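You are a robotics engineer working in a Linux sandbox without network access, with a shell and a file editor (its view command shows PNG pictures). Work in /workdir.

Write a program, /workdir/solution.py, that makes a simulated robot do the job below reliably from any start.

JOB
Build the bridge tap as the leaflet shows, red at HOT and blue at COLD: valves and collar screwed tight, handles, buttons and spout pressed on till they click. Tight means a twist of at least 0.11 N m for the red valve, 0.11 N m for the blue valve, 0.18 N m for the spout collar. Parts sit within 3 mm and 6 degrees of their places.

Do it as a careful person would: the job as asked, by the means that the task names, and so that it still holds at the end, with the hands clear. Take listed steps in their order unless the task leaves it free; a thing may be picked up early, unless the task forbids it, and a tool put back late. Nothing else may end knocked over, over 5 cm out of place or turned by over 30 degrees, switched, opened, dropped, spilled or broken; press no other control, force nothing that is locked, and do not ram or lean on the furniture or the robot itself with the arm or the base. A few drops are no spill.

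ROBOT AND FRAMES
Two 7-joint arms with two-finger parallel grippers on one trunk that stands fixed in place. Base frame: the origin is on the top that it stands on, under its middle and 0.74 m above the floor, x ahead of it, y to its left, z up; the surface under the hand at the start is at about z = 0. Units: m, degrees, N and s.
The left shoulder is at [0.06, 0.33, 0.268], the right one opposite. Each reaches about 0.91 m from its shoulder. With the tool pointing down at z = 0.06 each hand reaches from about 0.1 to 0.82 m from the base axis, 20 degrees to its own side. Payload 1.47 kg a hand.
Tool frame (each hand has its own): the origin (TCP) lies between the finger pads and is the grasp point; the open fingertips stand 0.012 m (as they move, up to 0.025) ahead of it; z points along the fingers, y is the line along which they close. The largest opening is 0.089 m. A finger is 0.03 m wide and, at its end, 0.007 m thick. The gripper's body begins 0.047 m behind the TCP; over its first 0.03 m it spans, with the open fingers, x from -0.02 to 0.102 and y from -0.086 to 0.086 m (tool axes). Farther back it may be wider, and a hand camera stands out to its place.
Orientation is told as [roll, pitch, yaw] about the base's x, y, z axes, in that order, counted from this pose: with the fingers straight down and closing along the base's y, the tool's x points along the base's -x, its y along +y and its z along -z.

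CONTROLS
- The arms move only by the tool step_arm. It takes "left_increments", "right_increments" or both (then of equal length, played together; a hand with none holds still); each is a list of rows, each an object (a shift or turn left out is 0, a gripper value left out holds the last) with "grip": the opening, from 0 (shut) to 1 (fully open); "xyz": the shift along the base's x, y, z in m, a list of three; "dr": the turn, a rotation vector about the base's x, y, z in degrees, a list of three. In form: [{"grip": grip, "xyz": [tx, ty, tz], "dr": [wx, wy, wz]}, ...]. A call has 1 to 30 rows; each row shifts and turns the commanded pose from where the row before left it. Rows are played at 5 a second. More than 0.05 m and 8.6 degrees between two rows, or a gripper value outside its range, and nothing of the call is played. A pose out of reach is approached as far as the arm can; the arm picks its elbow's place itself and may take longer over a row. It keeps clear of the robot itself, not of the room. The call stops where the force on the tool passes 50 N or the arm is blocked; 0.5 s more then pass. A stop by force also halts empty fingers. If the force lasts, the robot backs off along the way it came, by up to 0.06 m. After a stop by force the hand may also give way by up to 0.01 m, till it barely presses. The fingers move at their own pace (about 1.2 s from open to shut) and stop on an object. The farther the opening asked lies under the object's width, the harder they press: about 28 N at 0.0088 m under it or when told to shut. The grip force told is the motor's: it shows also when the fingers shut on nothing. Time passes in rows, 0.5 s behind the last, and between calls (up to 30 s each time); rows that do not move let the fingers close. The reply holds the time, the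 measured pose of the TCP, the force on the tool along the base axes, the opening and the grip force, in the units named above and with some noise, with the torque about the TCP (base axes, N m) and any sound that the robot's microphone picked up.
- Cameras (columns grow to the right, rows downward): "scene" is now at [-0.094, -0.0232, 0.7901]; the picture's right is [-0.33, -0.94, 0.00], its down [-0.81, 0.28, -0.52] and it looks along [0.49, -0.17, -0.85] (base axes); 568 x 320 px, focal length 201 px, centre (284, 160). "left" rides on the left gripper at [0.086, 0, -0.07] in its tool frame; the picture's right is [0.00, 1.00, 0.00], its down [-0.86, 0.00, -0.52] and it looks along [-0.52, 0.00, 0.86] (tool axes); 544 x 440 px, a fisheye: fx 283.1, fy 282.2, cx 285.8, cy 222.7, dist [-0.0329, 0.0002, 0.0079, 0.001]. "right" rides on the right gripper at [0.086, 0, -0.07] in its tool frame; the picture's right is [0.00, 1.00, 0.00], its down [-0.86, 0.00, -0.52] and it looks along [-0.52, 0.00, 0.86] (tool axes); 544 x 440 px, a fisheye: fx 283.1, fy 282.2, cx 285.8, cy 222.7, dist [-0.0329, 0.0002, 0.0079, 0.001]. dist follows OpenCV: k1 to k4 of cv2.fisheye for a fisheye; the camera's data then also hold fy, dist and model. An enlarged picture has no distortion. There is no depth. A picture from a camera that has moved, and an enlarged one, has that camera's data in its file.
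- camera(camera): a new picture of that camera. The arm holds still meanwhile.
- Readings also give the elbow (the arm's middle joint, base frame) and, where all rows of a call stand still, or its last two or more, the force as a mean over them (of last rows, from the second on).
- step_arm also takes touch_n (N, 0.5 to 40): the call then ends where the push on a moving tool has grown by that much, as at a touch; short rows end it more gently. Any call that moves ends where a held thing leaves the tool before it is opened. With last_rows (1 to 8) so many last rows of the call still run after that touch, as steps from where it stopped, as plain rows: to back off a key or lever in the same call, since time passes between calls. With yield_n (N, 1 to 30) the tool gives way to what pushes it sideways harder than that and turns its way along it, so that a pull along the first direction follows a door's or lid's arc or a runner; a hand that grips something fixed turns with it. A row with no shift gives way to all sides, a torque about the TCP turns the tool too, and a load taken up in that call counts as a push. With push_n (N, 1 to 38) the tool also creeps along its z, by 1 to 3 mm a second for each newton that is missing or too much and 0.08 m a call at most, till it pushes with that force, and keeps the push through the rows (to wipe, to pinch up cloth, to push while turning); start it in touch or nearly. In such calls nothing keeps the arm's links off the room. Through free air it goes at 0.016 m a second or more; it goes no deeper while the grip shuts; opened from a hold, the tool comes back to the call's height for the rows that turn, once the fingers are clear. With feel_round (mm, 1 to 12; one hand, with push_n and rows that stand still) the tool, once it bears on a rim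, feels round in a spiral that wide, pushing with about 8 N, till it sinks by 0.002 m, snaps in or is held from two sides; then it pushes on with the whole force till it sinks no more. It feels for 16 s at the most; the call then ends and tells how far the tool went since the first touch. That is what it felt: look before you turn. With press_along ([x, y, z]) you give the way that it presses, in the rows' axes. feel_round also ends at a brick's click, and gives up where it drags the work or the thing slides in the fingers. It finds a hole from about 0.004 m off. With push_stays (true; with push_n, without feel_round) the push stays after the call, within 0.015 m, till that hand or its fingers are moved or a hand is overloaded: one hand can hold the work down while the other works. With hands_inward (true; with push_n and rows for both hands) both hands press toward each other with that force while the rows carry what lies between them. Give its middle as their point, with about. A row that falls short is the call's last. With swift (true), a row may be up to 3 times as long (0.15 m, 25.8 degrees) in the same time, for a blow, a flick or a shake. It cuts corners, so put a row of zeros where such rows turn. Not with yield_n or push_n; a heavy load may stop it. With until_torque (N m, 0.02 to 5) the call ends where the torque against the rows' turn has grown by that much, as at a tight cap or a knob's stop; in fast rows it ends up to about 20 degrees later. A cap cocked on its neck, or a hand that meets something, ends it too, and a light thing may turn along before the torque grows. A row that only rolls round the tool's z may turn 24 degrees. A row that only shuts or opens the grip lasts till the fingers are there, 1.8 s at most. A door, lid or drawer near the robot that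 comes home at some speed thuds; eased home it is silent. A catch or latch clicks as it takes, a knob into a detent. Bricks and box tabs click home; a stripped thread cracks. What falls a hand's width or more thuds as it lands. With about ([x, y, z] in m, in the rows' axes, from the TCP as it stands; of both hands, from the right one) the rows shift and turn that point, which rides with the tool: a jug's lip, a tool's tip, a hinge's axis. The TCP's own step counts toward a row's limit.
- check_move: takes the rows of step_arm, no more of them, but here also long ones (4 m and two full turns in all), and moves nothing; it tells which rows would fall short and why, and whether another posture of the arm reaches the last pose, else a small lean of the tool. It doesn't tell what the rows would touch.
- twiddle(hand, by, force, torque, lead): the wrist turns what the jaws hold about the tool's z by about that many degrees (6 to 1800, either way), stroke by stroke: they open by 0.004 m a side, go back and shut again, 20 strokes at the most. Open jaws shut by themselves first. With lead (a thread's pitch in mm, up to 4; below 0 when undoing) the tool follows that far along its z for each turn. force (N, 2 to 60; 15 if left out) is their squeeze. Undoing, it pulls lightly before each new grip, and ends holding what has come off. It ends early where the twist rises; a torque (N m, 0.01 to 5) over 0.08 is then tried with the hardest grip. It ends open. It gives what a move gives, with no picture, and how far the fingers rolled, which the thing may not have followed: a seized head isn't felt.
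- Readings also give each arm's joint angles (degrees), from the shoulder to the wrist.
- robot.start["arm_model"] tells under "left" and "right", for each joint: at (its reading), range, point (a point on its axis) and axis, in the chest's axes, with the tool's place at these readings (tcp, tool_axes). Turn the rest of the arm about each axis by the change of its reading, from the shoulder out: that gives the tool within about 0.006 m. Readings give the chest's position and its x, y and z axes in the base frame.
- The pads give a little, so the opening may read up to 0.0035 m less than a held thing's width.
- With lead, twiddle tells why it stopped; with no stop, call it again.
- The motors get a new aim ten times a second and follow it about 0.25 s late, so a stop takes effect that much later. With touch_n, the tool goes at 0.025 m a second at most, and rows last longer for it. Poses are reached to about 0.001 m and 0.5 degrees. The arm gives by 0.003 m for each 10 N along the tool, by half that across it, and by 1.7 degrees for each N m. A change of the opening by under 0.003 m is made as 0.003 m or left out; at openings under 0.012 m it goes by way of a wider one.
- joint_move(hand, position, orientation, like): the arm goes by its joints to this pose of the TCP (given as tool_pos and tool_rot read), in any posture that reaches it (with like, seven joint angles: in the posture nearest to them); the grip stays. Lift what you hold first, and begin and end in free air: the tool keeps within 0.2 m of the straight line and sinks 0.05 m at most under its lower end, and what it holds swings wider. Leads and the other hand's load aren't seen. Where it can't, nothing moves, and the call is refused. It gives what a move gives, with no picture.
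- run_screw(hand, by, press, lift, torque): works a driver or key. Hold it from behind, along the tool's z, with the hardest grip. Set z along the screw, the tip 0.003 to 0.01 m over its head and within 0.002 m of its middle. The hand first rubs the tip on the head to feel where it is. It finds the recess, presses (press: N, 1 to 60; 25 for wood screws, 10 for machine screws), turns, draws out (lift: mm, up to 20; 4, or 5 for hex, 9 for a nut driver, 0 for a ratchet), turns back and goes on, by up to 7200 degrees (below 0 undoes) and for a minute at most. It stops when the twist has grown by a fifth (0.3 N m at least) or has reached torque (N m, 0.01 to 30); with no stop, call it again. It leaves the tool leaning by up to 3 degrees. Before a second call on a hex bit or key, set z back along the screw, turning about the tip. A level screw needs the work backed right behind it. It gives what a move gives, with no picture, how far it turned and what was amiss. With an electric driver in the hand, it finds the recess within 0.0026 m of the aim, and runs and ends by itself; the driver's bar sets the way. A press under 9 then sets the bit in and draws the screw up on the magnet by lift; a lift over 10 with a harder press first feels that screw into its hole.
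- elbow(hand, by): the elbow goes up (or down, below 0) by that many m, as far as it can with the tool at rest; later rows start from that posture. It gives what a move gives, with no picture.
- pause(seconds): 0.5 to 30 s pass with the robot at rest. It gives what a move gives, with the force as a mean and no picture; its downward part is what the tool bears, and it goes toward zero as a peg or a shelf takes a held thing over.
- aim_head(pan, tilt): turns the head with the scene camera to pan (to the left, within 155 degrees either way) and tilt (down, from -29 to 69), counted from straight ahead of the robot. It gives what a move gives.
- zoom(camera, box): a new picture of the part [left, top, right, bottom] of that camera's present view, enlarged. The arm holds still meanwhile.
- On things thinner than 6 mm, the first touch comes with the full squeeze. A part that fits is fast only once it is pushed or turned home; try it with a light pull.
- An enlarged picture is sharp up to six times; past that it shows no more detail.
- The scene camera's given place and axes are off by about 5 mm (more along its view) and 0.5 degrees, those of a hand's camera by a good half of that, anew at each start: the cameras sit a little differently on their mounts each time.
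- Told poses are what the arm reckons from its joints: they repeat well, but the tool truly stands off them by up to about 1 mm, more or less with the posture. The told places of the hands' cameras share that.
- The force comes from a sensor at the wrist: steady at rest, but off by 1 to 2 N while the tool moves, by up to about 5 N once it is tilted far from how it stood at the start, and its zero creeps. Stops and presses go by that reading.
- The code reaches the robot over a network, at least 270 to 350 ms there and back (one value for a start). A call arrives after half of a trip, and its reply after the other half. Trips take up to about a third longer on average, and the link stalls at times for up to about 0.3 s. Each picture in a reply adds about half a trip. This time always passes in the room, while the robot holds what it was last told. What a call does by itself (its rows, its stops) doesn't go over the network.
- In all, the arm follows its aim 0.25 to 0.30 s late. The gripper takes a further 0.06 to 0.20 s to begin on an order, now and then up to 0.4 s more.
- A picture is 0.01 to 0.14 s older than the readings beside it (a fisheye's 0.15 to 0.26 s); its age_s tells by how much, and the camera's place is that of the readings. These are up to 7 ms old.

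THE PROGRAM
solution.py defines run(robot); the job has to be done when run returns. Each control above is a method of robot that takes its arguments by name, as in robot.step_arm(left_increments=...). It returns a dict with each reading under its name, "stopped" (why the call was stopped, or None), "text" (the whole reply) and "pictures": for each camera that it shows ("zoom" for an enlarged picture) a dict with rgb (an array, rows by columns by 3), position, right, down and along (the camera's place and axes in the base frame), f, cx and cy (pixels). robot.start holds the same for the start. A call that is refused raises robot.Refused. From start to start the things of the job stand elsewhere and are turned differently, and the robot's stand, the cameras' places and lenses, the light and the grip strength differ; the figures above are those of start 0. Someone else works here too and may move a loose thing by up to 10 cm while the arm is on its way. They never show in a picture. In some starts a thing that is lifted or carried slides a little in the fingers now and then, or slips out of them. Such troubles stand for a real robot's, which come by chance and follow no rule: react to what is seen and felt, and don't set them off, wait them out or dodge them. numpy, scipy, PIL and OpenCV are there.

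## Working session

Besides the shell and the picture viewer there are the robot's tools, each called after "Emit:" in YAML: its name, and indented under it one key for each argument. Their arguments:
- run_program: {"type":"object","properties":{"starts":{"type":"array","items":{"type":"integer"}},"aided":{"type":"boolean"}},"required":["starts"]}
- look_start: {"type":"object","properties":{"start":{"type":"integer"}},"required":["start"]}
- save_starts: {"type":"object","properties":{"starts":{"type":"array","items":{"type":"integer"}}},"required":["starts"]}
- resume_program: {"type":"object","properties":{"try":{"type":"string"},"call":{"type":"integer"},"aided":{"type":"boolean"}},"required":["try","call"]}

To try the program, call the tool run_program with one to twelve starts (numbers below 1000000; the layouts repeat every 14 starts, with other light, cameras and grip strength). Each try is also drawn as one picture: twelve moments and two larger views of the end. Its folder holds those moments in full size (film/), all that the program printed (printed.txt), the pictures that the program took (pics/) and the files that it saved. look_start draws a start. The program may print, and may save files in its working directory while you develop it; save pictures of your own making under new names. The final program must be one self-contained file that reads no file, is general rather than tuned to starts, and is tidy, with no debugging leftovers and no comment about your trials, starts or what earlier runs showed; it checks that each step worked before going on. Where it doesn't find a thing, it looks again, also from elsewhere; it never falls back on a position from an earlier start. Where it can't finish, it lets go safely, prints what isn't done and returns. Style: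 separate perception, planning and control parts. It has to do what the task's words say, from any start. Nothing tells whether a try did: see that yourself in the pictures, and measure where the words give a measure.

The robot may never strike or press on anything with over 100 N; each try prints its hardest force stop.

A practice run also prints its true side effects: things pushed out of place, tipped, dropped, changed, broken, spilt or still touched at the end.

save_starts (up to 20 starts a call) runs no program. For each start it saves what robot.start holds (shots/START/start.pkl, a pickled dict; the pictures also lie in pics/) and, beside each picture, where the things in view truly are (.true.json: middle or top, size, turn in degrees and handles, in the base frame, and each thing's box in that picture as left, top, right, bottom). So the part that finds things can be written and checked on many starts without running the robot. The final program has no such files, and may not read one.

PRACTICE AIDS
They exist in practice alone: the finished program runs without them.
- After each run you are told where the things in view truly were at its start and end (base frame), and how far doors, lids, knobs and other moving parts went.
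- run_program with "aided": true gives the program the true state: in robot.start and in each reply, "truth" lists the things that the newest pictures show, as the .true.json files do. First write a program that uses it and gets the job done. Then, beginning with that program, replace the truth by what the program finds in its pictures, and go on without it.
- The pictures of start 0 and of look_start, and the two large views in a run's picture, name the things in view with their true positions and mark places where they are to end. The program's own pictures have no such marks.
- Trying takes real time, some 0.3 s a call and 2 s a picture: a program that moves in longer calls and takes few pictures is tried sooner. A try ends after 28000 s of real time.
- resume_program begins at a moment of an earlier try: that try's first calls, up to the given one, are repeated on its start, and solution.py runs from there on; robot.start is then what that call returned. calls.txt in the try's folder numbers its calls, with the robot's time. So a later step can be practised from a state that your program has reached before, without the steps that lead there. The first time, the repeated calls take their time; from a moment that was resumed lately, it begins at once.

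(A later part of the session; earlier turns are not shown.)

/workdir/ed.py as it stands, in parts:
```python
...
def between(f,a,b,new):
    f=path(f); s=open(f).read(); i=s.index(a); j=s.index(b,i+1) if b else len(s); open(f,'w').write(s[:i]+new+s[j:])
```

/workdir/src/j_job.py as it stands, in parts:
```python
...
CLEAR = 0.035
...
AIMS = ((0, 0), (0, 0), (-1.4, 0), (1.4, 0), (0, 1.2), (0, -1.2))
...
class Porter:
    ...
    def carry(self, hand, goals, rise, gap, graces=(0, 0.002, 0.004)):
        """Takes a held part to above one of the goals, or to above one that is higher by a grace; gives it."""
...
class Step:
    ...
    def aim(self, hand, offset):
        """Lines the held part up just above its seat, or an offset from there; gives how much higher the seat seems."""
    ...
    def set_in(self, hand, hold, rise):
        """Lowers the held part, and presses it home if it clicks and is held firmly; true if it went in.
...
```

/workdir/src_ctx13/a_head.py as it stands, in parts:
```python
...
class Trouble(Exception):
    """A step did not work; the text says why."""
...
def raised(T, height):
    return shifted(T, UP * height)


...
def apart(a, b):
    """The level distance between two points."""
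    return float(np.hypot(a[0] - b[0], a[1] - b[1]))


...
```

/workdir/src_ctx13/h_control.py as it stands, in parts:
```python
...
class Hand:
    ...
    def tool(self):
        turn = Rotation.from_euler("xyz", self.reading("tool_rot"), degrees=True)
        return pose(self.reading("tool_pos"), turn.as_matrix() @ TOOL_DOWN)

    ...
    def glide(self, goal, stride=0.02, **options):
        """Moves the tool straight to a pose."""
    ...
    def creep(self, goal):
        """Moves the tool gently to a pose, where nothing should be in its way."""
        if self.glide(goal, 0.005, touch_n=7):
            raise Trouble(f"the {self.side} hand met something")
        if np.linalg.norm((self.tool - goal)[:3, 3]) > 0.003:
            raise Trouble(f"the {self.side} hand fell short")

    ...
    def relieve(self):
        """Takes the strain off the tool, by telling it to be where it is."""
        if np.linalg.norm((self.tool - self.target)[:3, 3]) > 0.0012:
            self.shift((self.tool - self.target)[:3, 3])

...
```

View /workdir/m.png

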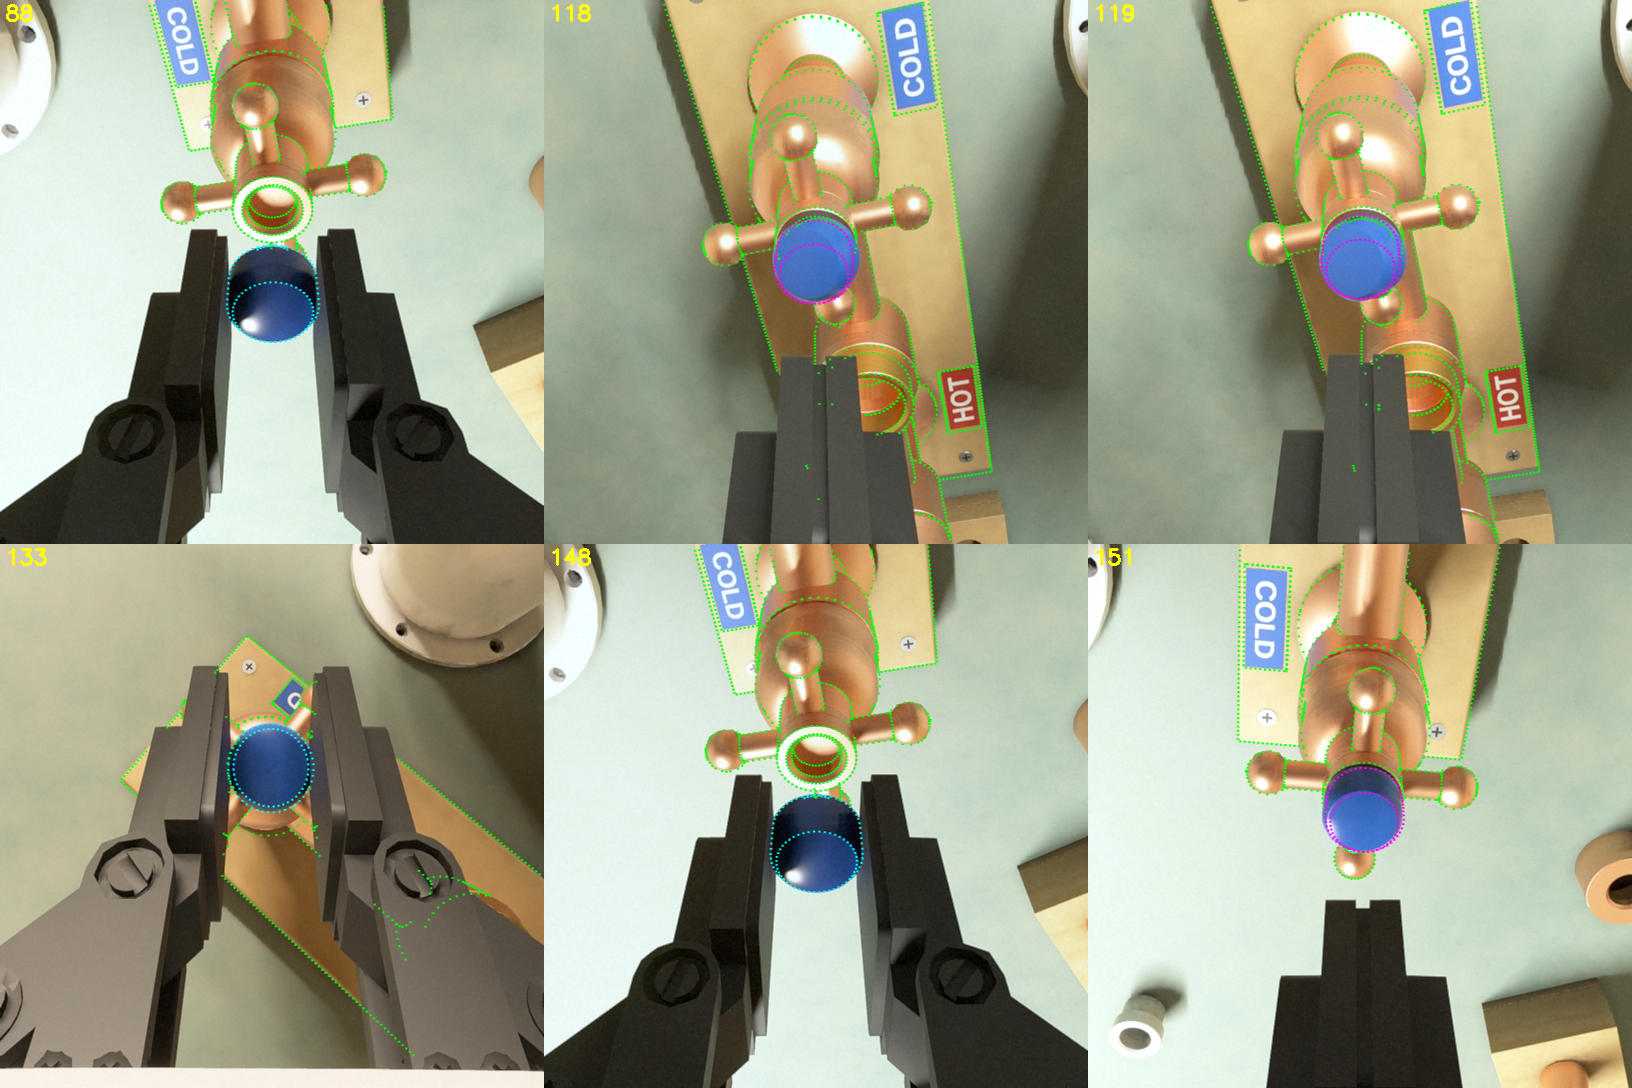

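```bash
cd /workdir; for d in runs/037_* runs/038_* runs/040_* runs/03[0-4]_*; do [ -f $d/out.txt ] && awk -v r=$(basename $d) '/===== red index/{f=1} /===== nylon/{f=0} f&&/ plan /{match($0,/lean [0-9\/]+/); l=substr($0,RSTART+5,RLENGTH-5)} f&&/ (lower|STUCK) /{gsub(/[\[\]]/," "); s=s sprintf(" {%s s%s z%s F%s}",l,$5,$13,$17)} f&&/NO CLICK/{s=s " NOCLICK"} f&&/TROUBLE/{s=s " T"} END{if(s) print r,s}' $d/out.txt; done | cut -c5-220 | sed 's/start//'
```

```text
62  {0/0 s1 z0.2 F0.4} {0/0 s9 z-0.5 F6.7} {0/0 s1 z-0.5 F2.3}
63  {0/0 s0 z0.0 F0.4} {0/0 s0 z-0.4 F0.7}
66  {0/0 s0 z-0.3 F0.5} {0/0 s0 z-0.2 F0.6}
70  {0/0 s0 z-1.2 F0.5} {0/0 s3 z-0.0 F4.1}
71  {15/15 s0 z0.5 F-0.1} {0/0 s0 z-0.5 F0.4}
72  {0/0 s0 z-0.2 F0.7} T {0/0 s1 z-0.5 F0.7}
73  {0/0 s0 z-0.9 F0.2} {0/0 s1 z1.2 F2.8}
74  {0/0 s3 z-0.1 F2.7} {0/0 s0 z0.1 F0.6}
75  {0/0 s0 z0.2 F0.5} {0/0 s0 z0.4 F0.8}
77  {0/0 s1 z0.4 F0.7} {0/0 s1 z0.5 F2.}
78  {0/0 s0 z-1.2 F1.3} {0/0 s5 z-0.4 F3.8}
79  {0/0 s1 z-0.3 F0.6} {0/0 s10 z0.4 F7.7} {0/0 s2 z0.5 F5.4} {0/0 s0 z0.4 F0.5}
80  {0/0 s0 z0.0 F2.1} {0/0 s1 z0.3 F1.}
81  {0/0 s0 z-0.4 F0.6} {15/15 s0 z1.0 F-0.2}
76  {0/0 s4 z-0.4 F3.3} {0/0 s8 z2.9 F7.3} {0/0 s8 z3.2 F8.4} {0/0 s2 z-0.3 F1.4}
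80  {0/0 s1 z0.8 F0.7} {0/0 s0 z-0.1 F0.9}
82  T {0/0 s0 z0.6 F-0.9} {0/0 s9 z1.1 F7.7} {0/0 s9 z1.0 F7.8} {0/0 s8 z1.0 F7.9} {0/0 s8 z4.6 F9.9} {0/0 s10 z0.8 F7.5} {0/0 s10 z0.8 F7.9} T {0/90 s0 z1.3 F0.4} NOCLICK T NOCLICK T {3/45 s8 z2.4 F8.2} {3/45 s
83  {0/0 s0 z0.1 F-0.3} {0/0 s0 z-0.1 F1.1}
84  {0/0 s0 z0.2 F0.9} T T T T T T T T T
85  {15/15 s0 z0.7 F-1.6} {0/0 s1 z-0.6 F0.7}
86  {0/0 s0 z1.5 F-0.1} {15/15 s0 z1.5 F0.8}
87  {0/0 s0 z0.2 F0.3} {0/0 s1 z0.4 F0.1}
88  {0/0 s0 z1.0 F1.} {0/0 s6 z0.8 F2.}
89  {0/0 s8 z2.5 F7.5} {0/0 s8 z2.3 F8.3} {0/0 s0 z0.4 F-0.2} {0/0 s1 z-0.2 F0.}
30  {0/0 s0 z-0.4 F1.9} T {0/0 s0 z-0.4 F0.8}
32  {0/0 s0 z-0.2 F0.} T T {0/0 s0 z-0.6 F0.9} T NOCLICK T
33  {0/0 s1 z1.2 F0.} {0/0 s1 z-0.8 F0.5}
34  {0/0 s7 z1.3 F0.7} {0/0 s0 z-0.1 F0.}
35  {0/0 s0 z-0.1 F0.4} {0/0 s0 z1.3 F-0.5}
36  {0/0 s0 z-1.7 F-0.5} T T T {0/0 s0 z-1.5 F0.7}
38  {0/0 s0 z-1.2 F0.} {0/0 s0 z-1.0 F1.}
39  {0/0 s0 z-0.2 F1.3} {15/15 s0 z-0.8 F-0.1}
40  {0/0 s7 z0.9 F0.4} {15/15 s7 z1.3 F0.7} T NOCLICK T NOCLICK T
41  {0/0 s0 z0.2 F-0.3} {0/0 s7 z2.2 F0.5}
30  {0/0 s0 z0.0 F0.6} {15/15 s0 z-0.3 F0.4}
31  {0/0 s0 z0.0 F1.} {0/0 s2 z-0.7 F3.4}
37  {0/0 s0 z-1.2 F0.1} {0/0 s0 z-0.6 F0.9}
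40  {0/0 s3 z-1.5 F3.8} {15/15 s8 z1.2 F7.6} T
48  {0/0 s1 z-0.9 F0.2} {0/0 s0 z-0.8 F0.}
52  {0/0 s0 z-1.5 F0.6} {0/0 s0 z-2.0 F0.9}
1  {15/15 s0 z-0.2 F0.3} T {0/90 s0 z0.9 F0.1}
2  T {3/45 s8 z2.2 F8.9} NOCLICK T NOCLICK T {0/0 s0 z-0.6 F0.2} NOCLICK T NOCLICK T {0/0 s2 z0.9 F6.5} T NOCLICK T NOCLICK T {0/0 s0 z0.8 F0.6} T
3  {0/0 s0 z0.4 F0.3} T
1  {15/15 s8 z2.6 F8.7} {15/15 s0 z0.9 F0.} {0/0 s3 z0.4 F6.5}
2  {0/0 s8 z3.1 F8.4} {0/0 s0 z-0.4 F0.6} {0/0 s8 z4.9 F7.4} NOCLICK T NOCLICK T {0/90 s0 z-1.3 F1.2}
3  {0/0 s4 z-0.2 F2.7} {0/0 s8 z2.9 F8.}
5  {0/0 s8 z2.6 F8.3} {0/0 s0 z-0.9 F0.5} {0/0 s8 z3.2 F7.7}
```

```bash
cd /workdir; export OMP_NUM_THREADS=1 OPENBLAS_NUM_THREADS=1; python - <<'E'
from ed import *
between('j_job.py','''        """Takes the held part to its seat and leaves it there."""''','''        else:
            raise Trouble(f"the {seat.name} did not go in")''','''        """Takes the held part to its seat and leaves it there.

        A part that is not held firmly also counts as in if its seat guides it to one place from different starts.
        """
        seat, tries = self.seat, []
        self.porter.carry(hand, transfer.goals, seat.mouth + CLEAR - seat.carried, transfer.gap)
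        hand.creep(raised(hand.target, -0.012))
        for offset in AIMS:
            rise = self.aim(hand, offset)
            start = hand.target[:3, 3]
            if self.set_in(hand, transfer.hold, rise):
                break
            end = hand.tool[:3, 3]
            if any(apart(start, a) > 0.001 and np.linalg.norm(end - b) < 0.0006 for a, b in tries):
                break
            tries += [] if transfer.hold.firm else [(start, end)]
            hand.relieve()
            hand.glide(raised(hand.target, start[2] - hand.target[2, 3]), 0.005)
''')
E
grep -n "def apart" -A3 src/a_head.py; sed -n 1,58p src/h_control.py; ./mk.sh exp/debug.py; awk 'length>120' src/*.py
```

```text
122:def apart(a, b):
123-    """The level distance between two points."""
124-    return float(np.hypot(a[0] - b[0], a[1] - b[1]))
125-
# ======================================================================
# CONTROL
# ======================================================================

FULL_GAP = 0.0888
SIDEWAYS_GIVE = np.array([0.0002, 0.0002, 0.0])


def camera_pose(picture):
    return pose(picture["position"], axes_from(picture["along"], picture["right"]))


class Link:
    """The line to the robot; it keeps the newest readings and counts the parts heard to click on and not pop off."""

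    def __init__(self, robot):
        self.robot, self.readings, self.clicks = robot, dict(robot.start), 0
        self.hands = [Hand(self, side) for side in HANDS]

    def call(self, name, **arguments):
        try:
            reply = getattr(self.robot, name)(**arguments)
        except self.robot.Refused as refusal:
            raise Refusal(f"{name} was refused: {refusal}") from None
        self.readings.update(reply)
        heard = str(reply.get("heard"))
        self.clicks += ("snap" in heard or "click" in heard) - ("pop" in heard)
        return reply


class Hand:
    """One arm with its gripper and its camera.

    target is the pose that the tool was last told, and load the thing that it holds, placed in the tool frame.
    """

    def __init__(self, link, side):
        self.link, self.side, self.load = link, side, None
        start = link.robot.start
        self.arm = Arm(start["arm_model"][side], pose(start["chest position"], np.transpose(start["chest axes"])))
        self.lens = start["pictures"][side]
        self.told_mount = inverse(self.tool) @ camera_pose(self.lens)
        self.mount, self.target = self.told_mount, self.tool

    def reading(self, name):
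        return np.array(self.link.readings[f"{self.side}_{name}"], float)

    @property
    def tool(self):
        turn = Rotation.from_euler("xyz", self.reading("tool_rot"), degrees=True)
        return pose(self.reading("tool_pos"), turn.as_matrix() @ TOOL_DOWN)

    @property
    def joints(self):
        return self.reading("joint angles")

    @property
    def gap(self):
```

Emit:
run_program:
  starts: [86,90,91,92,93,94,95,96,97,98]

```text
start 86: the program ran to its end; ended at 1445 s after 809 calls; force stops 0; side effects: none; picture: runs/043_start86/film.png
truly, at the start (base frame, m): valve shroud middle [0.189, -0.573, 0.016], turned 59.0 degrees; valve shroud middle [0.388, -0.446, 0.016], turned 158.0 degrees; nylon bush middle [0.188, -0.452, 0.013], turned 63.0 degrees; red valve middle [0.12, 0.01, 0.012], turned -49.0 degrees; cross handle middle [0.203, 0.194, 0.011], turned 30.0 degrees; red index button middle [0.396, -0.056, 0.008], turned 78.0 degrees; blue valve middle [0.18, 0.077, 0.012], turned 78.0 degrees; cross handle middle [0.382, 0.032, 0.011], turned 180.0 degrees; blue index button middle [0.28, -0.018, 0.008], turned -91.0 degrees; spout collar middle [0.307, -0.354, 0.013], turned -40.0 degrees; swan neck spout middle [0.32, -0.667, 0.092], turned 29.0 degrees; leaflet middle [0.57, -0.151, 0.133], turned -92.0 degrees; spout block middle [0.309, -0.648, 0.02], turned 29.0 degrees; valve block middle [0.202, 0.006, 0.01], turned -100.0 degrees
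truly, at the end (base frame, m): valve shroud middle [0.23, -0.34, 0.131], turned -164.0 degrees; valve shroud middle [0.229, -0.16, 0.131], turned 139.0 degrees; nylon bush middle [0.231, -0.25, 0.127], turned -158.0 degrees; red valve middle [0.23, -0.16, 0.128], turned -107.0 degrees; cross handle middle [0.23, -0.16, 0.161], turned 0.0 degrees; red index button middle [0.23, -0.16, 0.175], turned 39.0 degrees; blue valve middle [0.23, -0.34, 0.128], turned -60.0 degrees; cross handle middle [0.23, -0.34, 0.161], turned 0.0 degrees; blue index button middle [0.23, -0.34, 0.175], turned -51.0 degrees; spout collar middle [0.23, -0.25, 0.132], turned 0.0 degrees; swan neck spout middle [0.181, -0.249, 0.199], turned -91.0 degrees; leaflet middle [0.57, -0.151, 0.133], turned -92.0 degrees
The tap is built.

start 90: the program ran to its end; ended at 1358 s after 761 calls; force stops 0; side effects: none; picture: runs/043_start90/film.png
truly, at the start (base frame, m): valve shroud middle [0.207, -0.257, 0.016], turned -38.0 degrees; valve shroud middle [0.351, -0.069, 0.016], turned 45.0 degrees; nylon bush middle [0.253, -0.468, 0.013], turned 16.0 degrees; red valve middle [0.08, 0.135, 0.012], turned 32.0 degrees; cross handle middle [0.209, 0.378, 0.011], turned 112.0 degrees; red index button middle [0.322, 0.192, 0.008], turned 164.0 degrees; blue valve middle [0.053, 0.221, 0.012], turned -68.0 degrees; cross handle middle [0.35, 0.389, 0.011], turned 128.0 degrees; blue index button middle [0.353, 0.233, 0.008], turned -3.0 degrees; spout collar middle [0.323, -0.227, 0.013], turned 165.0 degrees; swan neck spout middle [0.384, -0.395, 0.092], turned 37.0 degrees; spout block middle [0.371, -0.377, 0.02], turned 37.0 degrees; leaflet middle [0.502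, 0.052, 0.133], turned -87.0 degrees
truly, at the end (base frame, m): valve shroud middle [0.229, -0.139, 0.131], turned -20.0 degrees; valve shroud middle [0.23, 0.041, 0.131], turned 65.0 degrees; nylon bush middle [0.23, -0.05, 0.127], turned 34.0 degrees; red valve middle [0.23, 0.04, 0.128], turned -148.0 degrees; cross handle middle [0.23, -0.14, 0.161], turned -90.0 degrees; red index button middle [0.23, 0.04, 0.175], turned 147.0 degrees; blue valve middle [0.23, -0.14, 0.128], turned 90.0 degrees; cross handle middle [0.23, 0.04, 0.161], turned 91.0 degrees; blue index button middle [0.23, -0.14, 0.175], turned -23.0 degrees; spout collar middle [0.23, -0.05, 0.133], turned 148.0 degrees; swan neck spout middle [0.181, -0.049, 0.199], turned -91.0 degrees
Setback with the blue valve at COLD: the right hand fell short.
The tap is built.

start 91: the program ran to its end; ended at 1396 s after 787 calls; force stops 0; side effects: none; picture: runs/043_start91/film.png
truly, at the start (base frame, m): valve shroud middle [0.128, -0.615, 0.016], turned 63.0 degrees; valve shroud middle [0.086, -0.458, 0.016], turned 165.0 degrees; nylon bush middle [0.381, -0.43, 0.013], turned -54.0 degrees; red valve middle [0.128, -0.072, 0.012], turned -173.0 degrees; cross handle middle [0.171, 0.145, 0.011], turned 37.0 degrees; red index button middle [0.275, -0.01, 0.008], turned 16.0 degrees; blue valve middle [0.146, -0.001, 0.012], turned -18.0 degrees; cross handle middle [0.278, 0.1, 0.011], turned -9.0 degrees; blue index button middle [0.313, -0.022, 0.008], turned 179.0 degrees; spout collar middle [0.292, -0.445, 0.013], turned -168.0 degrees; swan neck spout middle [0.371, -0.635, 0.092], turned -3.0 degrees; leaflet middle [0.487, -0.167, 0.133],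 turned -84.0 degrees; spout block middle [0.372, -0.613, 0.02], turned -3.0 degrees; valve block middle [0.2, 0.0, 0.01], turned -90.0 degrees
truly, at the end (base frame, m): valve shroud middle [0.231, -0.341, 0.131], turned -116.0 degrees; valve shroud middle [0.23, -0.161, 0.131], turned -15.0 degrees; nylon bush middle [0.23, -0.25, 0.127], turned 125.0 degrees; red valve middle [0.23, -0.16, 0.128], turned 0.0 degrees; cross handle middle [0.23, -0.16, 0.161], turned 0.0 degrees; red index button middle [0.23, -0.16, 0.175], turned -3.0 degrees; blue valve middle [0.23, -0.34, 0.128], turned -121.0 degrees; cross handle middle [0.23, -0.34, 0.161], turned -180.0 degrees; blue index button middle [0.23, -0.34, 0.175], turned -116.0 degrees; spout collar middle [0.23, -0.25, 0.132], turned -145.0 degrees; swan neck spout middle [0.181, -0.249, 0.199], turned -91.0 degrees; leaflet middle [0.487, -0.167, 0.133], turned -84.0 degrees
Setback with the blue valve at COLD: the left hand met something.
The tap is built.

start 92: the program ran to its end; ended at 1239 s after 723 calls; force stops 0; side effects: none; picture: runs/043_start92/film.png
truly, at the start (base frame, m): valve shroud middle [0.469, -0.286, 0.016], turned 77.0 degrees; valve shroud middle [0.563, -0.299, 0.016], turned -111.0 degrees; nylon bush middle [0.367, -0.61, 0.013], turned 139.0 degrees; red valve middle [0.186, -0.214, 0.012], turned 123.0 degrees; cross handle middle [0.013, -0.197, 0.011], turned -112.0 degrees; red index button middle [0.308, -0.02, 0.008], turned 40.0 degrees; blue valve middle [0.087, -0.152, 0.041], turned -36.0 degrees; cross handle middle [0.137, 0.053, 0.011], turned 90.0 degrees; blue index button middle [0.116, -0.069, 0.008], turned 69.0 degrees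; spout collar middle [0.444, -0.483, 0.013], turned -122.0 degrees; swan neck spout middle [0.732, -0.44, 0.092], turned 83.0 degrees; leaflet middle [0.549, -0.021, 0.133], turned -59.0 degrees; valve block middle [0.11, -0.168, 0.01], turned -36.0 degrees
truly, at the end (base frame, m): valve shroud middle [0.276, -0.233, 0.131], turned 63.0 degrees; valve shroud middle [0.403, -0.36, 0.131], turned -86.0 degrees; nylon bush middle [0.339, -0.297, 0.127], turned 163.0 degrees; red valve middle [0.276, -0.233, 0.128], turned -35.0 degrees; cross handle middle [0.276, -0.233, 0.161], turned 45.0 degrees; red index button middle [0.276, -0.233, 0.175], turned 28.0 degrees; blue valve middle [0.403, -0.361, 0.128], turned 29.0 degrees; cross handle middle [0.403, -0.361, 0.161], turned 45.0 degrees; blue index button middle [0.403, -0.361, 0.175], turned -26.0 degrees; spout collar middle [0.339, -0.297, 0.133], turned -84.0 degrees; swan neck spout middle [0.305, -0.332, 0.199], turned -44.0 degrees
The tap is built.

start 93: the program ran to its end; ended at 1542 s after 879 calls; force stops 0; side effects: none; picture: runs/043_start93/film.png
truly, at the start (base frame, m): valve shroud middle [0.421, -0.497, 0.016], turned 9.0 degrees; valve shroud middle [0.09, -0.718, 0.016], turned 24.0 degrees; nylon bush middle [0.117, -0.629, 0.013], turned 83.0 degrees; red valve middle [0.161, -0.067, 0.014], turned -154.0 degrees; cross handle middle [0.221, 0.141, 0.011], turned -136.0 degrees; red index button middle [0.32, -0.152, 0.008], turned -61.0 degrees; blue valve middle [0.218, 0.003, 0.012], turned 15.0 degrees; cross handle middle [0.371, 0.081, 0.011], turned 64.0 degrees; blue index button middle [0.313, -0.004, 0.008], turned -74.0 degrees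; spout collar middle [0.183, -0.48, 0.013], turned 55.0 degrees; swan neck spout middle [0.359, -0.621, 0.092], turned -34.0 degrees; leaflet middle [0.57, -0.216, 0.133], turned -109.0 degrees; valve block middle [0.18, -0.017, 0.01], turned -66.0 degrees; spout block middle [0.372, -0.603, 0.02], turned -34.0 degrees
truly, at the end (base frame, m): valve shroud middle [0.23, -0.161, 0.131], turned -52.0 degrees; valve shroud middle [0.23, -0.339, 0.131], turned 84.0 degrees; red valve middle [0.23, -0.16, 0.128], turned -118.0 degrees; cross handle middle [0.23, -0.34, 0.161], turned -1.0 degrees; red index button middle [0.23, -0.16, 0.175], turned -85.0 degrees; blue valve middle [0.23, -0.34, 0.128], turned -129.0 degrees; cross handle middle [0.23, -0.16, 0.161], turned 90.0 degrees; blue index button middle [0.23, -0.34, 0.175], turned 68.0 degrees; spout collar middle [0.23, -0.25, 0.132], turned 148.0 degrees; swan neck spout middle [0.181, -0.249, 0.199], turned -91.0 degrees; leaflet middle [0.57, -0.216, 0.133], turned -109.0 degrees
Setback with the blue index button at COLD: the blue index button cannot be set down as it is held.
The tap is built.

start 94: the program ran to its end; ended at 1266 s after 691 calls; force stops 0; side effects: none; picture: runs/043_start94/film.png
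truly, at the start (base frame, m): valve shroud middle [0.161, -0.06, 0.016], turned 126.0 degrees; valve shroud middle [0.346, -0.181, 0.016], turned -164.0 degrees; nylon bush middle [0.155, -0.212, 0.013], turned -19.0 degrees; red valve middle [0.141, 0.142, 0.012], turned -26.0 degrees; cross handle middle [0.29, 0.396, 0.011], turned 110.0 degrees; red index button middle [0.141, 0.004, 0.008], turned 96.0 degrees; blue valve middle [0.275, 0.291, 0.012], turned 28.0 degrees; cross handle middle [0.407, 0.347, 0.011], turned 66.0 degrees; blue index button middle [0.354, 0.252, 0.008], turned -123.0 degrees; spout collar middle [0.199, -0.324, 0.013], turned -38.0 degrees; swan neck spout middle [0.356, -0.465, 0.092], turned 14.0 degrees; leaflet middle [0.556, -0.026, 0.133], turned -101.0 degrees; valve block middle [0.259, 0.223, 0.01], turned -67.0 degrees
truly, at the end (base frame, m): valve shroud middle [0.23, -0.14, 0.131], turned 105.0 degrees; valve shroud middle [0.23, 0.041, 0.131], turned -144.0 degrees; nylon bush middle [0.23, -0.049, 0.127], turned -119.0 degrees; red valve middle [0.23, 0.04, 0.128], turned -139.0 degrees; cross handle middle [0.23, 0.04, 0.161], turned 0.0 degrees; red index button middle [0.23, 0.04, 0.175], turned 118.0 degrees; blue valve middle [0.23, -0.14, 0.128], turned -58.0 degrees; cross handle middle [0.23, -0.14, 0.161], turned 0.0 degrees; blue index button middle [0.23, -0.14, 0.175], turned -179.0 degrees; spout collar middle [0.23, -0.05, 0.133], turned -96.0 degrees; swan neck spout middle [0.181, -0.051, 0.199], turned -89.0 degrees; spout block middle [0.35, -0.443, 0.02], turned 15.0 degrees
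Setback with the valve shroud at COLD: the valve shroud slipped out of the fingers.
The tap is built.

start 95: the program ran to its end; ended at 1728 s after 956 calls; force stops 0; side effects: none; picture: runs/043_start95/film.png
truly, at the start (base frame, m): valve shroud middle [0.308, -0.295, 0.016], turned -93.0 degrees; valve shroud middle [0.089, -0.664, 0.016], turned 180.0 degrees; nylon bush middle [0.181, -0.491, 0.013], turned 1.0 degrees; red valve middle [0.105, -0.072, 0.012], turned -35.0 degrees; cross handle middle [0.172, 0.173, 0.011], turned 58.0 degrees; red index button middle [0.305, -0.091, 0.008], turned 160.0 degrees; blue valve middle [0.118, -0.014, 0.012], turned -149.0 degrees; cross handle middle [0.376, 0.07, 0.011], turned -27.0 degrees; blue index button middle [0.241, -0.096, 0.008], turned 171.0 degrees; spout collar middle [0.297, -0.407, 0.013], turned 65.0 degrees; swan neck spout middle [0.259, -0.687, 0.092], turned 6.0 degrees; spout block middle [0.256, -0.665, 0.02], turned 6.0 degrees; leaflet middle [0.466, -0.224, 0.133], turned -84.0 degrees; valve block middle [0.2, 0.0, 0.01], turned -90.0 degrees
truly, at the end (base frame, m): valve shroud middle [0.23, -0.34, 0.131], turned -55.0 degrees; valve shroud middle [0.229, -0.161, 0.131], turned -39.0 degrees; nylon bush middle [0.231, -0.25, 0.127], turned 93.0 degrees; red valve middle [0.23, -0.16, 0.128], turned -39.0 degrees; cross handle middle [0.23, -0.34, 0.161], turned -180.0 degrees; red index button middle [0.23, -0.16, 0.175], turned 140.0 degrees; blue valve middle [0.23, -0.34, 0.128], turned -157.0 degrees; cross handle middle [0.23, -0.16, 0.161], turned -1.0 degrees; blue index button middle [0.23, -0.34, 0.175], turned 91.0 degrees; spout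 collar middle [0.23, -0.25, 0.133], turned 23.0 degrees; swan neck spout middle [0.181, -0.249, 0.199], turned -91.0 degrees; leaflet middle [0.466, -0.224, 0.133], turned -84.0 degrees
Setback with the spout collar: the spout collar slipped out of the fingers.
The tap is built.

start 96: the program ran to its end; ended at 1620 s after 894 calls; force stops 0; side effects: none; picture: runs/043_start96/film.png
truly, at the start (base frame, m): valve shroud middle [0.116, -0.194, 0.016], turned 114.0 degrees; valve shroud middle [0.069, -0.529, 0.016], turned -103.0 degrees; nylon bush middle [0.122, -0.593, 0.013], turned -84.0 degrees; red valve middle [0.237, -0.079, 0.012], turned -110.0 degrees; cross handle middle [0.153, 0.192, 0.011], turned -176.0 degrees; red index button middle [0.313, -0.226, 0.008], turned -17.0 degrees; blue valve middle [0.144, 0.047, 0.012], turned 167.0 degrees; cross handle middle [0.356, 0.119, 0.011], turned -104.0 degrees; blue index button middle [0.279, 0.005, 0.008], turned -103.0 degrees; spout collar middle [0.377, -0.463, 0.013], turned -82.0 degrees; swan neck spout middle [0.388, -0.631, 0.092], turned 23.0 degrees; leaflet middle [0.559, -0.264, 0.133], turned -91.0 degrees; valve block middle [0.2, 0.0, 0.01], turned -90.0 degrees; spout block middle [0.38, -0.611, 0.02], turned 23.0 degrees
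truly, at the end (base frame, m): valve shroud middle [0.229, -0.341, 0.131], turned -9.0 degrees; valve shroud middle [0.23, -0.161, 0.131], turned -4.0 degrees; red valve middle [0.23, -0.16, 0.128], turned -40.0 degrees; cross handle middle [0.23, -0.34, 0.161], turned 0.0 degrees; red index button middle [0.23, -0.16, 0.175], turned -63.0 degrees; blue valve middle [0.23, -0.34, 0.128], turned -59.0 degrees; cross handle middle [0.23, -0.16, 0.161], turned -180.0 degrees; blue index button middle [0.23, -0.34, 0.175], turned -62.0 degrees; spout collar middle [0.23, -0.25, 0.133], turned 99.0 degrees; swan neck spout middle [0.181, -0.25, 0.199], turned -90.0 degrees; leaflet middle [0.56, -0.264, 0.133], turned -91.0 degrees
Setback with the blue index button at COLD: the blue index button slipped out of the fingers.
Setback with the spout collar: the spout collar slipped out of the fingers.
The tap is built.

start 97: the program ran to its end; ended at 1619 s after 885 calls; force stops 0; side effects: none; picture: runs/043_start97/film.png
truly, at the start (base frame, m): valve shroud middle [0.323, -0.323, 0.016], turned -83.0 degrees; valve shroud middle [0.385, -0.358, 0.016], turned -6.0 degrees; nylon bush middle [0.065, -0.527, 0.013], turned -58.0 degrees; red valve middle [0.115, -0.012, 0.012], turned 59.0 degrees; cross handle middle [0.265, 0.201, 0.011], turned 29.0 degrees; red index button middle [0.331, -0.141, 0.008], turned 74.0 degrees; blue valve middle [0.128, 0.059, 0.012], turned 26.0 degrees; cross handle middle [0.343, 0.026, 0.011], turned -178.0 degrees; blue index button middle [0.381, -0.056, 0.008], turned 143.0 degrees; spout collar middle [0.323, -0.398, 0.013], turned -106.0 degrees; swan neck spout middle [0.326, -0.609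, 0.092], turned 14.0 degrees; spout block middle [0.321, -0.587, 0.02], turned 14.0 degrees; leaflet middle [0.582, -0.257, 0.133], turned -91.0 degrees
truly, at the end (base frame, m): valve shroud middle [0.229, -0.34, 0.131], turned 56.0 degrees; valve shroud middle [0.23, -0.16, 0.131], turned 14.0 degrees; red valve middle [0.23, -0.16, 0.128], turned -40.0 degrees; cross handle middle [0.23, -0.34, 0.161], turned -180.0 degrees; red index button middle [0.23, -0.16, 0.175], turned 58.0 degrees; blue valve middle [0.23, -0.34, 0.128], turned -60.0 degrees; cross handle middle [0.23, -0.16, 0.161], turned -180.0 degrees; blue index button middle [0.23, -0.34, 0.175], turned 2.0 degrees; spout collar middle [0.23, -0.25, 0.133], turned -142.0 degrees; swan neck spout middle [0.181, -0.251, 0.199], turned -89.0 degrees; leaflet middle [0.582, -0.257, 0.133], turned -91.0 degrees
Setback with the valve shroud at COLD: the valve shroud slipped out of the fingers.
The tap is built.

start 98: the program ran to its end; ended at 1422 s after 811 calls; force stops 0; side effects: none; picture: runs/043_start98/film.png
truly, at the start (base frame, m): valve shroud middle [0.413, -0.673, 0.016], turned -138.0 degrees; valve shroud middle [0.315, -0.503, 0.016], turned 49.0 degrees; nylon bush middle [0.271, -0.341, 0.013], turned -16.0 degrees; red valve middle [0.173, -0.208, 0.012], turned -105.0 degrees; cross handle middle [0.067, -0.176, 0.011], turned -37.0 degrees; red index button middle [0.294, -0.117, 0.008], turned -53.0 degrees; blue valve middle [0.138, -0.073, 0.012], turned -141.0 degrees; cross handle middle [0.125, 0.043, 0.011], turned -45.0 degrees; blue index button middle [0.303, -0.062, 0.008], turned 56.0 degrees; spout collar middle [0.413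, -0.165, 0.013], turned -97.0 degrees; swan neck spout middle [0.719, -0.425, 0.092], turned 45.0 degrees; leaflet middle [0.534, -0.062, 0.133], turned -47.0 degrees
truly, at the end (base frame, m): valve shroud middle [0.403, -0.361, 0.131], turned -124.0 degrees; valve shroud middle [0.276, -0.234, 0.131], turned 74.0 degrees; nylon bush middle [0.34, -0.297, 0.127], turned 169.0 degrees; red valve middle [0.276, -0.233, 0.128], turned 5.0 degrees; cross handle middle [0.276, -0.233, 0.161], turned 45.0 degrees; red index button middle [0.276, -0.233, 0.175], turned -44.0 degrees; blue valve middle [0.403, -0.361, 0.128], turned -175.0 degrees; cross handle middle [0.403, -0.361, 0.161], turned -135.0 degrees; blue index button middle [0.403, -0.361, 0.175], turned -1.0 degrees; spout collar middle [0.339, -0.297, 0.133], turned 172.0 degrees; swan neck spout middle [0.304, -0.332, 0.199], turned -45.0 degrees
Setback with the blue valve at COLD: the blue valve slipped out of the fingers.
Setback with the valve shroud at COLD: the valve shroud slipped out of the fingers.
The tap is built.
```

```bash
cd /workdir; for r in 043_start90 043_start91 043_start93; do n=$(grep -n -m1 "TROUBLE" runs/$r/out.txt | cut -d: -f1); sed -n "$((n-7)),$((n+6))p" runs/$r/out.txt | sed "s/  */ /g;s/'//g;s/, /,/g" | cut -c1-170; echo; done
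```

```text
 297.9 align 30 [-1.9 0.4] -> [229.5 41.1] yaw 0.14 rise -0.3 share 0.62
 297.9 on_seat 30 [0.1 -0.0 -0.4][0.1 0.1 31.0] 0.70 0.14
 297.9 ===== blue valve at COLD call 166 [312,156]
 303.8 view 31 1.0s valve block 1.69,blue valve 1.66 | missing 
 303.8 plan [52.5 221.5 12.4] tilt 88 right direct cost 3.7 gap 34.8 lean 28/60 5.4s
 318.5 view 32 1.2s blue valve 1.73,red button 1.71 | missing 
 318.5 again [1.6 0.2 0.6][0.6 -1.6 -0.2]
 324.0 TROUBLE the right hand fell short [do,bring,pick,creep] call 178
 338.3 view 33 0.9s valve block 1.68,blue valve 1.66 | missing 
 338.3 plan [52.6 221.5 12.4] tilt 89 left direct cost 5.8 gap 39.8 lean 60/30 6.3s
 371.6 view 34 1.1s blue valve 1.62 | missing 
 371.6 again [-1.0 -1.0 0.5][0.6 -1.4 -0.3]
 381.6 held 35 [1.0 -0.2 1.3][0.2 0.5 0.1] 0.83
 381.6 picked gap 0.0269 28.0

 253.5 align 30 [-0.3 -1.2] -> [230.5 -161.2] yaw -0.13 rise 0.5 share 0.52
 253.5 on_seat 30 [-0.0 0.0 0.2][-0.1 -0.0 -0.0] 0.72 0.19
 253.5 ===== blue valve at COLD call 142 [306,172]
 261.4 view 31 1.5s valve block 1.87,cross handle 1.61,blue valve 1.68,cross handle 0.50 | missing 
 261.4 plan [146.2 -1.3 12.1] tilt 91 left RELAY>90 cost 1.1 gap 79.0 lean 14/95 2.0s
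 275.9 view 32 1.0s valve block 0.75,blue valve 1.64 | missing 
 275.9 again [0.7 0.4 -0.6][-0.9 0.3 0.1]
 282.4 TROUBLE the left hand met something [do,bring,pick,creep] call 154
 300.8 view 33 1.7s valve block 1.88,cross handle 1.54,blue valve 1.65,cross handle 0.47,red button 1.74 | missing 
 300.8 plan [125.1 53.5 12.1] tilt 91 right direct cost 2.6 gap 39.8 lean 1/90 0.6s
 325.1 view 34 1.8s blue valve 1.66 | missing 
 325.1 again [0.1 -1.0 -0.3][-0.5 0.2 0.2]
 335.8 held 35 [0.6 -0.1 0.5][0.2 -0.2 -0.0] 0.76
 335.8 picked gap 0.0276 28.0

1029.1 ===== blue index button at COLD call 585 [451,206]
1036.5 view 83 0.8s valve block 1.68,blue button 1.78 | missing 
1036.5 plan [313.8 -3.5 7.8] tilt 0 left direct cost 2.0 gap 31.0 lean 15/15 7.2s
1052.5 view 84 0.3s blue button 1.83 | missing 
1052.5 again [0.5 -1.4 0.0][0.0 0.0 0.0]
1061.1 held 85 [-1.1 -0.0 0.1][0.0 -3.6 -0.0] 0.66
1061.1 picked gap 0.0189 27.4
1061.1 TROUBLE the blue index button cannot be set down as it is held [do,bring,insert,carry] call 599
1064.2 held 86 [-1.5 -0.1 1.9][0.0 0.5 -0.0] 0.83
1068.4 held 87 [-0.1 0.0 -0.0][0.0 -0.2 -0.0] 0.83
1074.1 let go [315.0 -15.3 6.6] tilt 0 lowest -1.1
1106.7 align 88 [0.1 -0.5] -> [230.3 -340.6] yaw -0.11 rise 0.1 share 0.70
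1106.7 on_seat 88 None 0.21 0.53
1117.5 view 89 1.1s valve block 1.75,blue button 1.76 | missing 
```

```bash
cd /workdir; export OMP_NUM_THREADS=1 OPENBLAS_NUM_THREADS=1; sed -n 177,180p runs/043_start90/moves.txt | cut -c1-420; echo; sed -n 152,157p runs/043_start91/moves.txt | cut -c1-420; python rp.py 043_start91 31 32 33
```

```text
212 394.6 join l [ 93. -28.  -2. 122. -21.  75. -32.]  | [0.1276, -0.051, 0.3861] [-22.4, -2.5, 53.2] lag [109.8 -217.8 -121.0][6.1 -30.0 -50.8] F [0.0, -0.1, -0.4] M [0.02, 0.01, 0.02] 0.026 28.6 [ 91. -28.   0. 122. -20.  75. -33.]  
213 397.0 join l [ 82.  -3.  -3. 134. -42.  38. -94.]  | [0.213, -0.1309, 0.1859] [0.0, -30.6, -24.7] lag [85.3 -79.7 -200.7][29.7 -22.9 -68.8] F [-0.1, -0.4, -0.7] M [0.06, -0.02, 0.05] 0.026 28.2 [ 82.  -3.  -3. 134. -43.  38. -94.]  
214 398.1 step l (1, {})  | [0.2131, -0.1308, 0.1866] [0.0, -30.6, -24.5] lag [0.4 0.1 0.1][-0.3 -0.1 0.3] F [-0.2, -0.1, -0.4] M [0.03, -0.02, 0.03] 0.026 27.4 [ 82.  -3.  -3. 134. -43.  38. -94.]  
215 399.6 step l (3, {'xyz': [0.0, 0.0, -0.004], 'dr': [-0.0, -0.0, 0.0]}) {'touch_n': 7} | [0.2129, -0.131, 0.1745] [0.0, -30.6, -24.6] lag [0.2 -0.1 -0.0][-0.3 -0.1 0.2] F [-0.1, -0.3, -0.5] M [0.06, 0.0, 0.04] 0.026 28.2 [ 82.  -2.  -3. 135. -44.  36. -92.]  

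187 350.0 step r (1, {})  | [0.2482, -0.3515, 0.1807] [-15.3, -89.8, 165.1] lag [0.7 -0.3 0.4][0.1 -0.1 -0.3] F [0.6, 0.3, -0.9] M [0.03, 0.06, 0.11] 0.0276 27.8 [-30.  27.   9. 122.  10. 121.   9.]  
188 351.5 step r (3, {'xyz': [0.0, 0.0, -0.004], 'dr': [0.0, -0.0, -0.0]}) {'touch_n': 7} | [0.2482, -0.3516, 0.1686] [-15.3, -89.8, 165.1] lag [0.7 -0.4 0.3][0.1 -0.1 -0.3] F [0.7, 0.3, -0.7] M [0.01, 0.04, 0.11] 0.0276 27.8 [-29.  29.   9. 121.  10. 119.   9.]  
190 353.6 step r (1, {'xyz': [-0.002, 0.0008, -0.0085], 'dr': [-0.0578, 0.2147, -0.2683]})  | [0.2459, -0.3508, 0.1596] [71.3, -89.5, 78.5] lag [0.4 -0.4 -0.2][-0.2 -0.0 0.0] F [0.5, 0.1, -0.8] M [0.02, 0.06, 0.08] 0.0276 27.6 [-29.  30.   8. 122.   9. 118.   9.]  
192 355.8 step r (1, {'xyz': [-0.0011, 0.0006, 0.0013], 'dr': [0.208, 0.5126, 0.0036]})  | [0.2449, -0.3501, 0.1611] [139.6, -89.5, 10.2] lag [0.5 -0.3 0.0][-0.0 -0.2 -0.0] F [0.5, 0.1, -0.6] M [0.0, 0.02, 0.08] 0.0276 27.9 [-29.  30.   8. 122.  10. 118.   9.]  
193 358.2 step r (7, {'xyz': [0.0, 0.0, -0.0029], 'dr': [0.0, -0.0, 0.0]}) {'touch_n': 3} | [0.2454, -0.3505, 0.1451] [139.1, -89.5, 10.7] lag [1.0 -0.7 4.5][-0.0 -0.2 -0.0] F [0.9, 0.3, -0.5] M [0.03, 0.05, 0.07] 0.0276 27.8 [-29.  32.   8. 121.   9. 116.   9.]  stopped in row 7 (right hand): the force on the tool changed by as much as was asked; the commanded pose now lies on the row's line, as far along as t
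194 359.6 step r (3, {'xyz': [0.0001, 0.0, -0.0022], 'dr': [0.0, 0.0, 0.0]})  | [0.2459, -0.3496, 0.1444] [150.7, -89.5, -1.0] lag [1.4 0.1 1.5][0.1 -0.2 -0.1] F [3.8, 0.0, 4.1] M [0.07, 0.07, 0.01] 0.0276 27.9 [-29.  32.   8. 121.   9. 116.   9.]  
```

View /workdir/m.png

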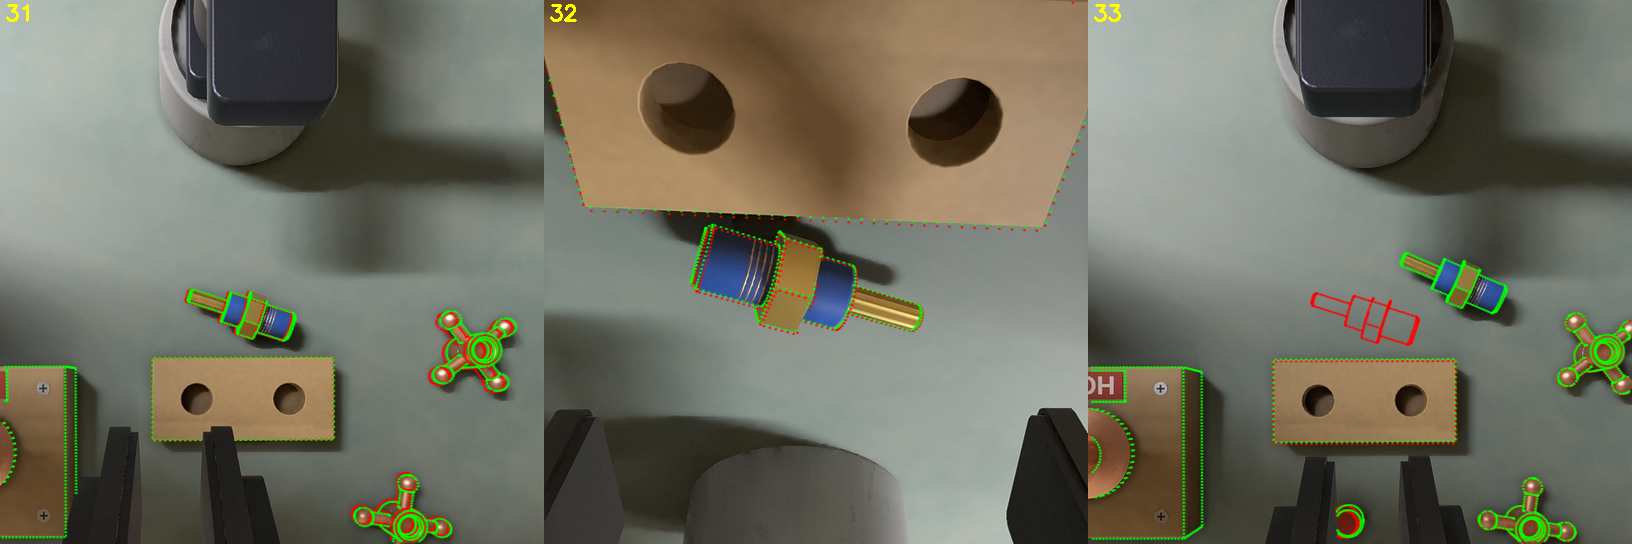

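```bash
cd /workdir; awk '$1>=175 && $1<=181' runs/043_start90/moves.txt | cut -c1-460; sed -n 1,150p src/e_arm.py | grep -n "def slack" -A22
```

```text
175 318.5 step r (1, {'grip': 0.3919})  | [0.033, 0.2136, 0.0942] [0.1, -28.2, 22.2] lag [0.1 0.1 -0.0][0.1 0.0 0.0] F [0.3, 0.0, 0.4] M [0.0, 0.08, 0.02] 0.0352 0.0 [ 76.  25.  28. 114. -53.  52. -64.]  
177 321.3 step r (1, {'xyz': [0.0002, -0.0002, -0.0007], 'dr': [0.6231, -1.5721, -0.1928]})  | [0.0328, 0.2135, 0.0939] [-0.3, -29.8, 22.4] lag [-0.2 0.2 0.4][-0.2 0.0 0.2] F [0.4, -0.3, 0.2] M [0.03, 0.08, 0.04] 0.0352 0.1 [ 78.  25.  27. 113. -54.  53. -63.]  
178 324.0 step r (14, {'xyz': [0.0011, 0.0005, -0.0046], 'dr': [-0.0, 0.0, 0.0]}) {'touch_n': 7} | [0.042, 0.2168, 0.0575] [-0.3, -29.7, 22.3] lag [-6.8 -2.9 27.8][-0.3 0.1 0.1] F [0.4, 0.2, 0.5] M [-0.03, 0.1, 0.01] 0.0352 0.1 [ 78.  30.  25. 113. -58.  50. -60.]  
179 325.9 step l (5, {})  | [0.3184, 0.638, 0.398] [0.1, 2.0, -130.2] lag [0.2 0.1 -0.1][-0.1 -0.1 -0.2] F [0.1, 0.1, 0.0] M [0.01, 0.01, 0.02] 0.0161 0.1 [-49. -15.  -1. 105.  -0.  88.   0.]  
180 327.8 step r (5, {})  | [0.042, 0.2168, 0.0576] [-0.3, -29.7, 22.4] lag [-6.8 -2.9 27.9][-0.3 0.1 0.2] F [0.3, -0.1, 0.4] M [0.01, 0.08, 0.03] 0.0352 0.1 [ 78.  30.  25. 113. -58.  50. -60.]  
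181 330.2 step r (8, {'xyz': [-0.0012, -0.0005, 0.0048], 'dr': [0.0, 0.0, 0.0]}) {'touch_n': 15} | [0.0319, 0.213, 0.0955] [-0.3, -29.7, 22.4] lag [-0.6 0.0 -0.8][0.0 0.0 0.0] F [0.5, 0.2, 0.2] M [-0.04, 0.09, 0.0] 0.0352 0.0 [ 77.  25.  28. 113. -54.  54. -63.]  
51:    def slack(self, Q):
52-        """How far the joint nearest to one of its limits is from it."""
53-        return np.minimum(Q - self.low, self.high - Q).min(-1)
54-
55-    def strain(self, Q):
56-        """A measure of how awkward postures are: near a limit or a dead point, or far from elbow-up."""
57-        ease = np.linalg.svd(self.jacobian(Q)[1], compute_uv=False)[:, -1]
58-        return (np.maximum(1 - self.slack(Q) / 30, 0) ** 2 * 2 + np.maximum(1 - ease / 0.08, 0) ** 2 * 4
59-                + (Q[:, 2] / 80) ** 2 + (Q[:, 4] / 240) ** 2)
60-
61-    def spheres(self, posture, gap):
62-        """The cover of the whole arm and its gripper."""
63-        F, hand = self.frames([posture]), hand_cover(gap)
64-        hand = hand[(hand[:, 3] > 0.009) | (np.arange(len(hand)) % 4 == 0)]
65-        return np.vstack([place_cover(F, self.cover, self.link)[0],
66-                          np.c_[apply(F[0, 7] @ self.home, hand[:, :3]), hand[:, 3]]])
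67-
68-    def jacobian(self, Q):
69-        F = self.frames(Q)
70-        T = F[:, 7] @ self.home
71-        axes = (F[:, :7, :3, :3] @ self.axes[..., None])[..., 0]
72-        points = (F[:, :7, :3, :3] @ self.points[..., None])[..., 0] + F[:, :7, :3, 3]
73-        return T, np.concatenate([np.cross(axes, T[:, None, :3, 3] - points), 0.3 * axes], 2).transpose(0, 2, 1)
```

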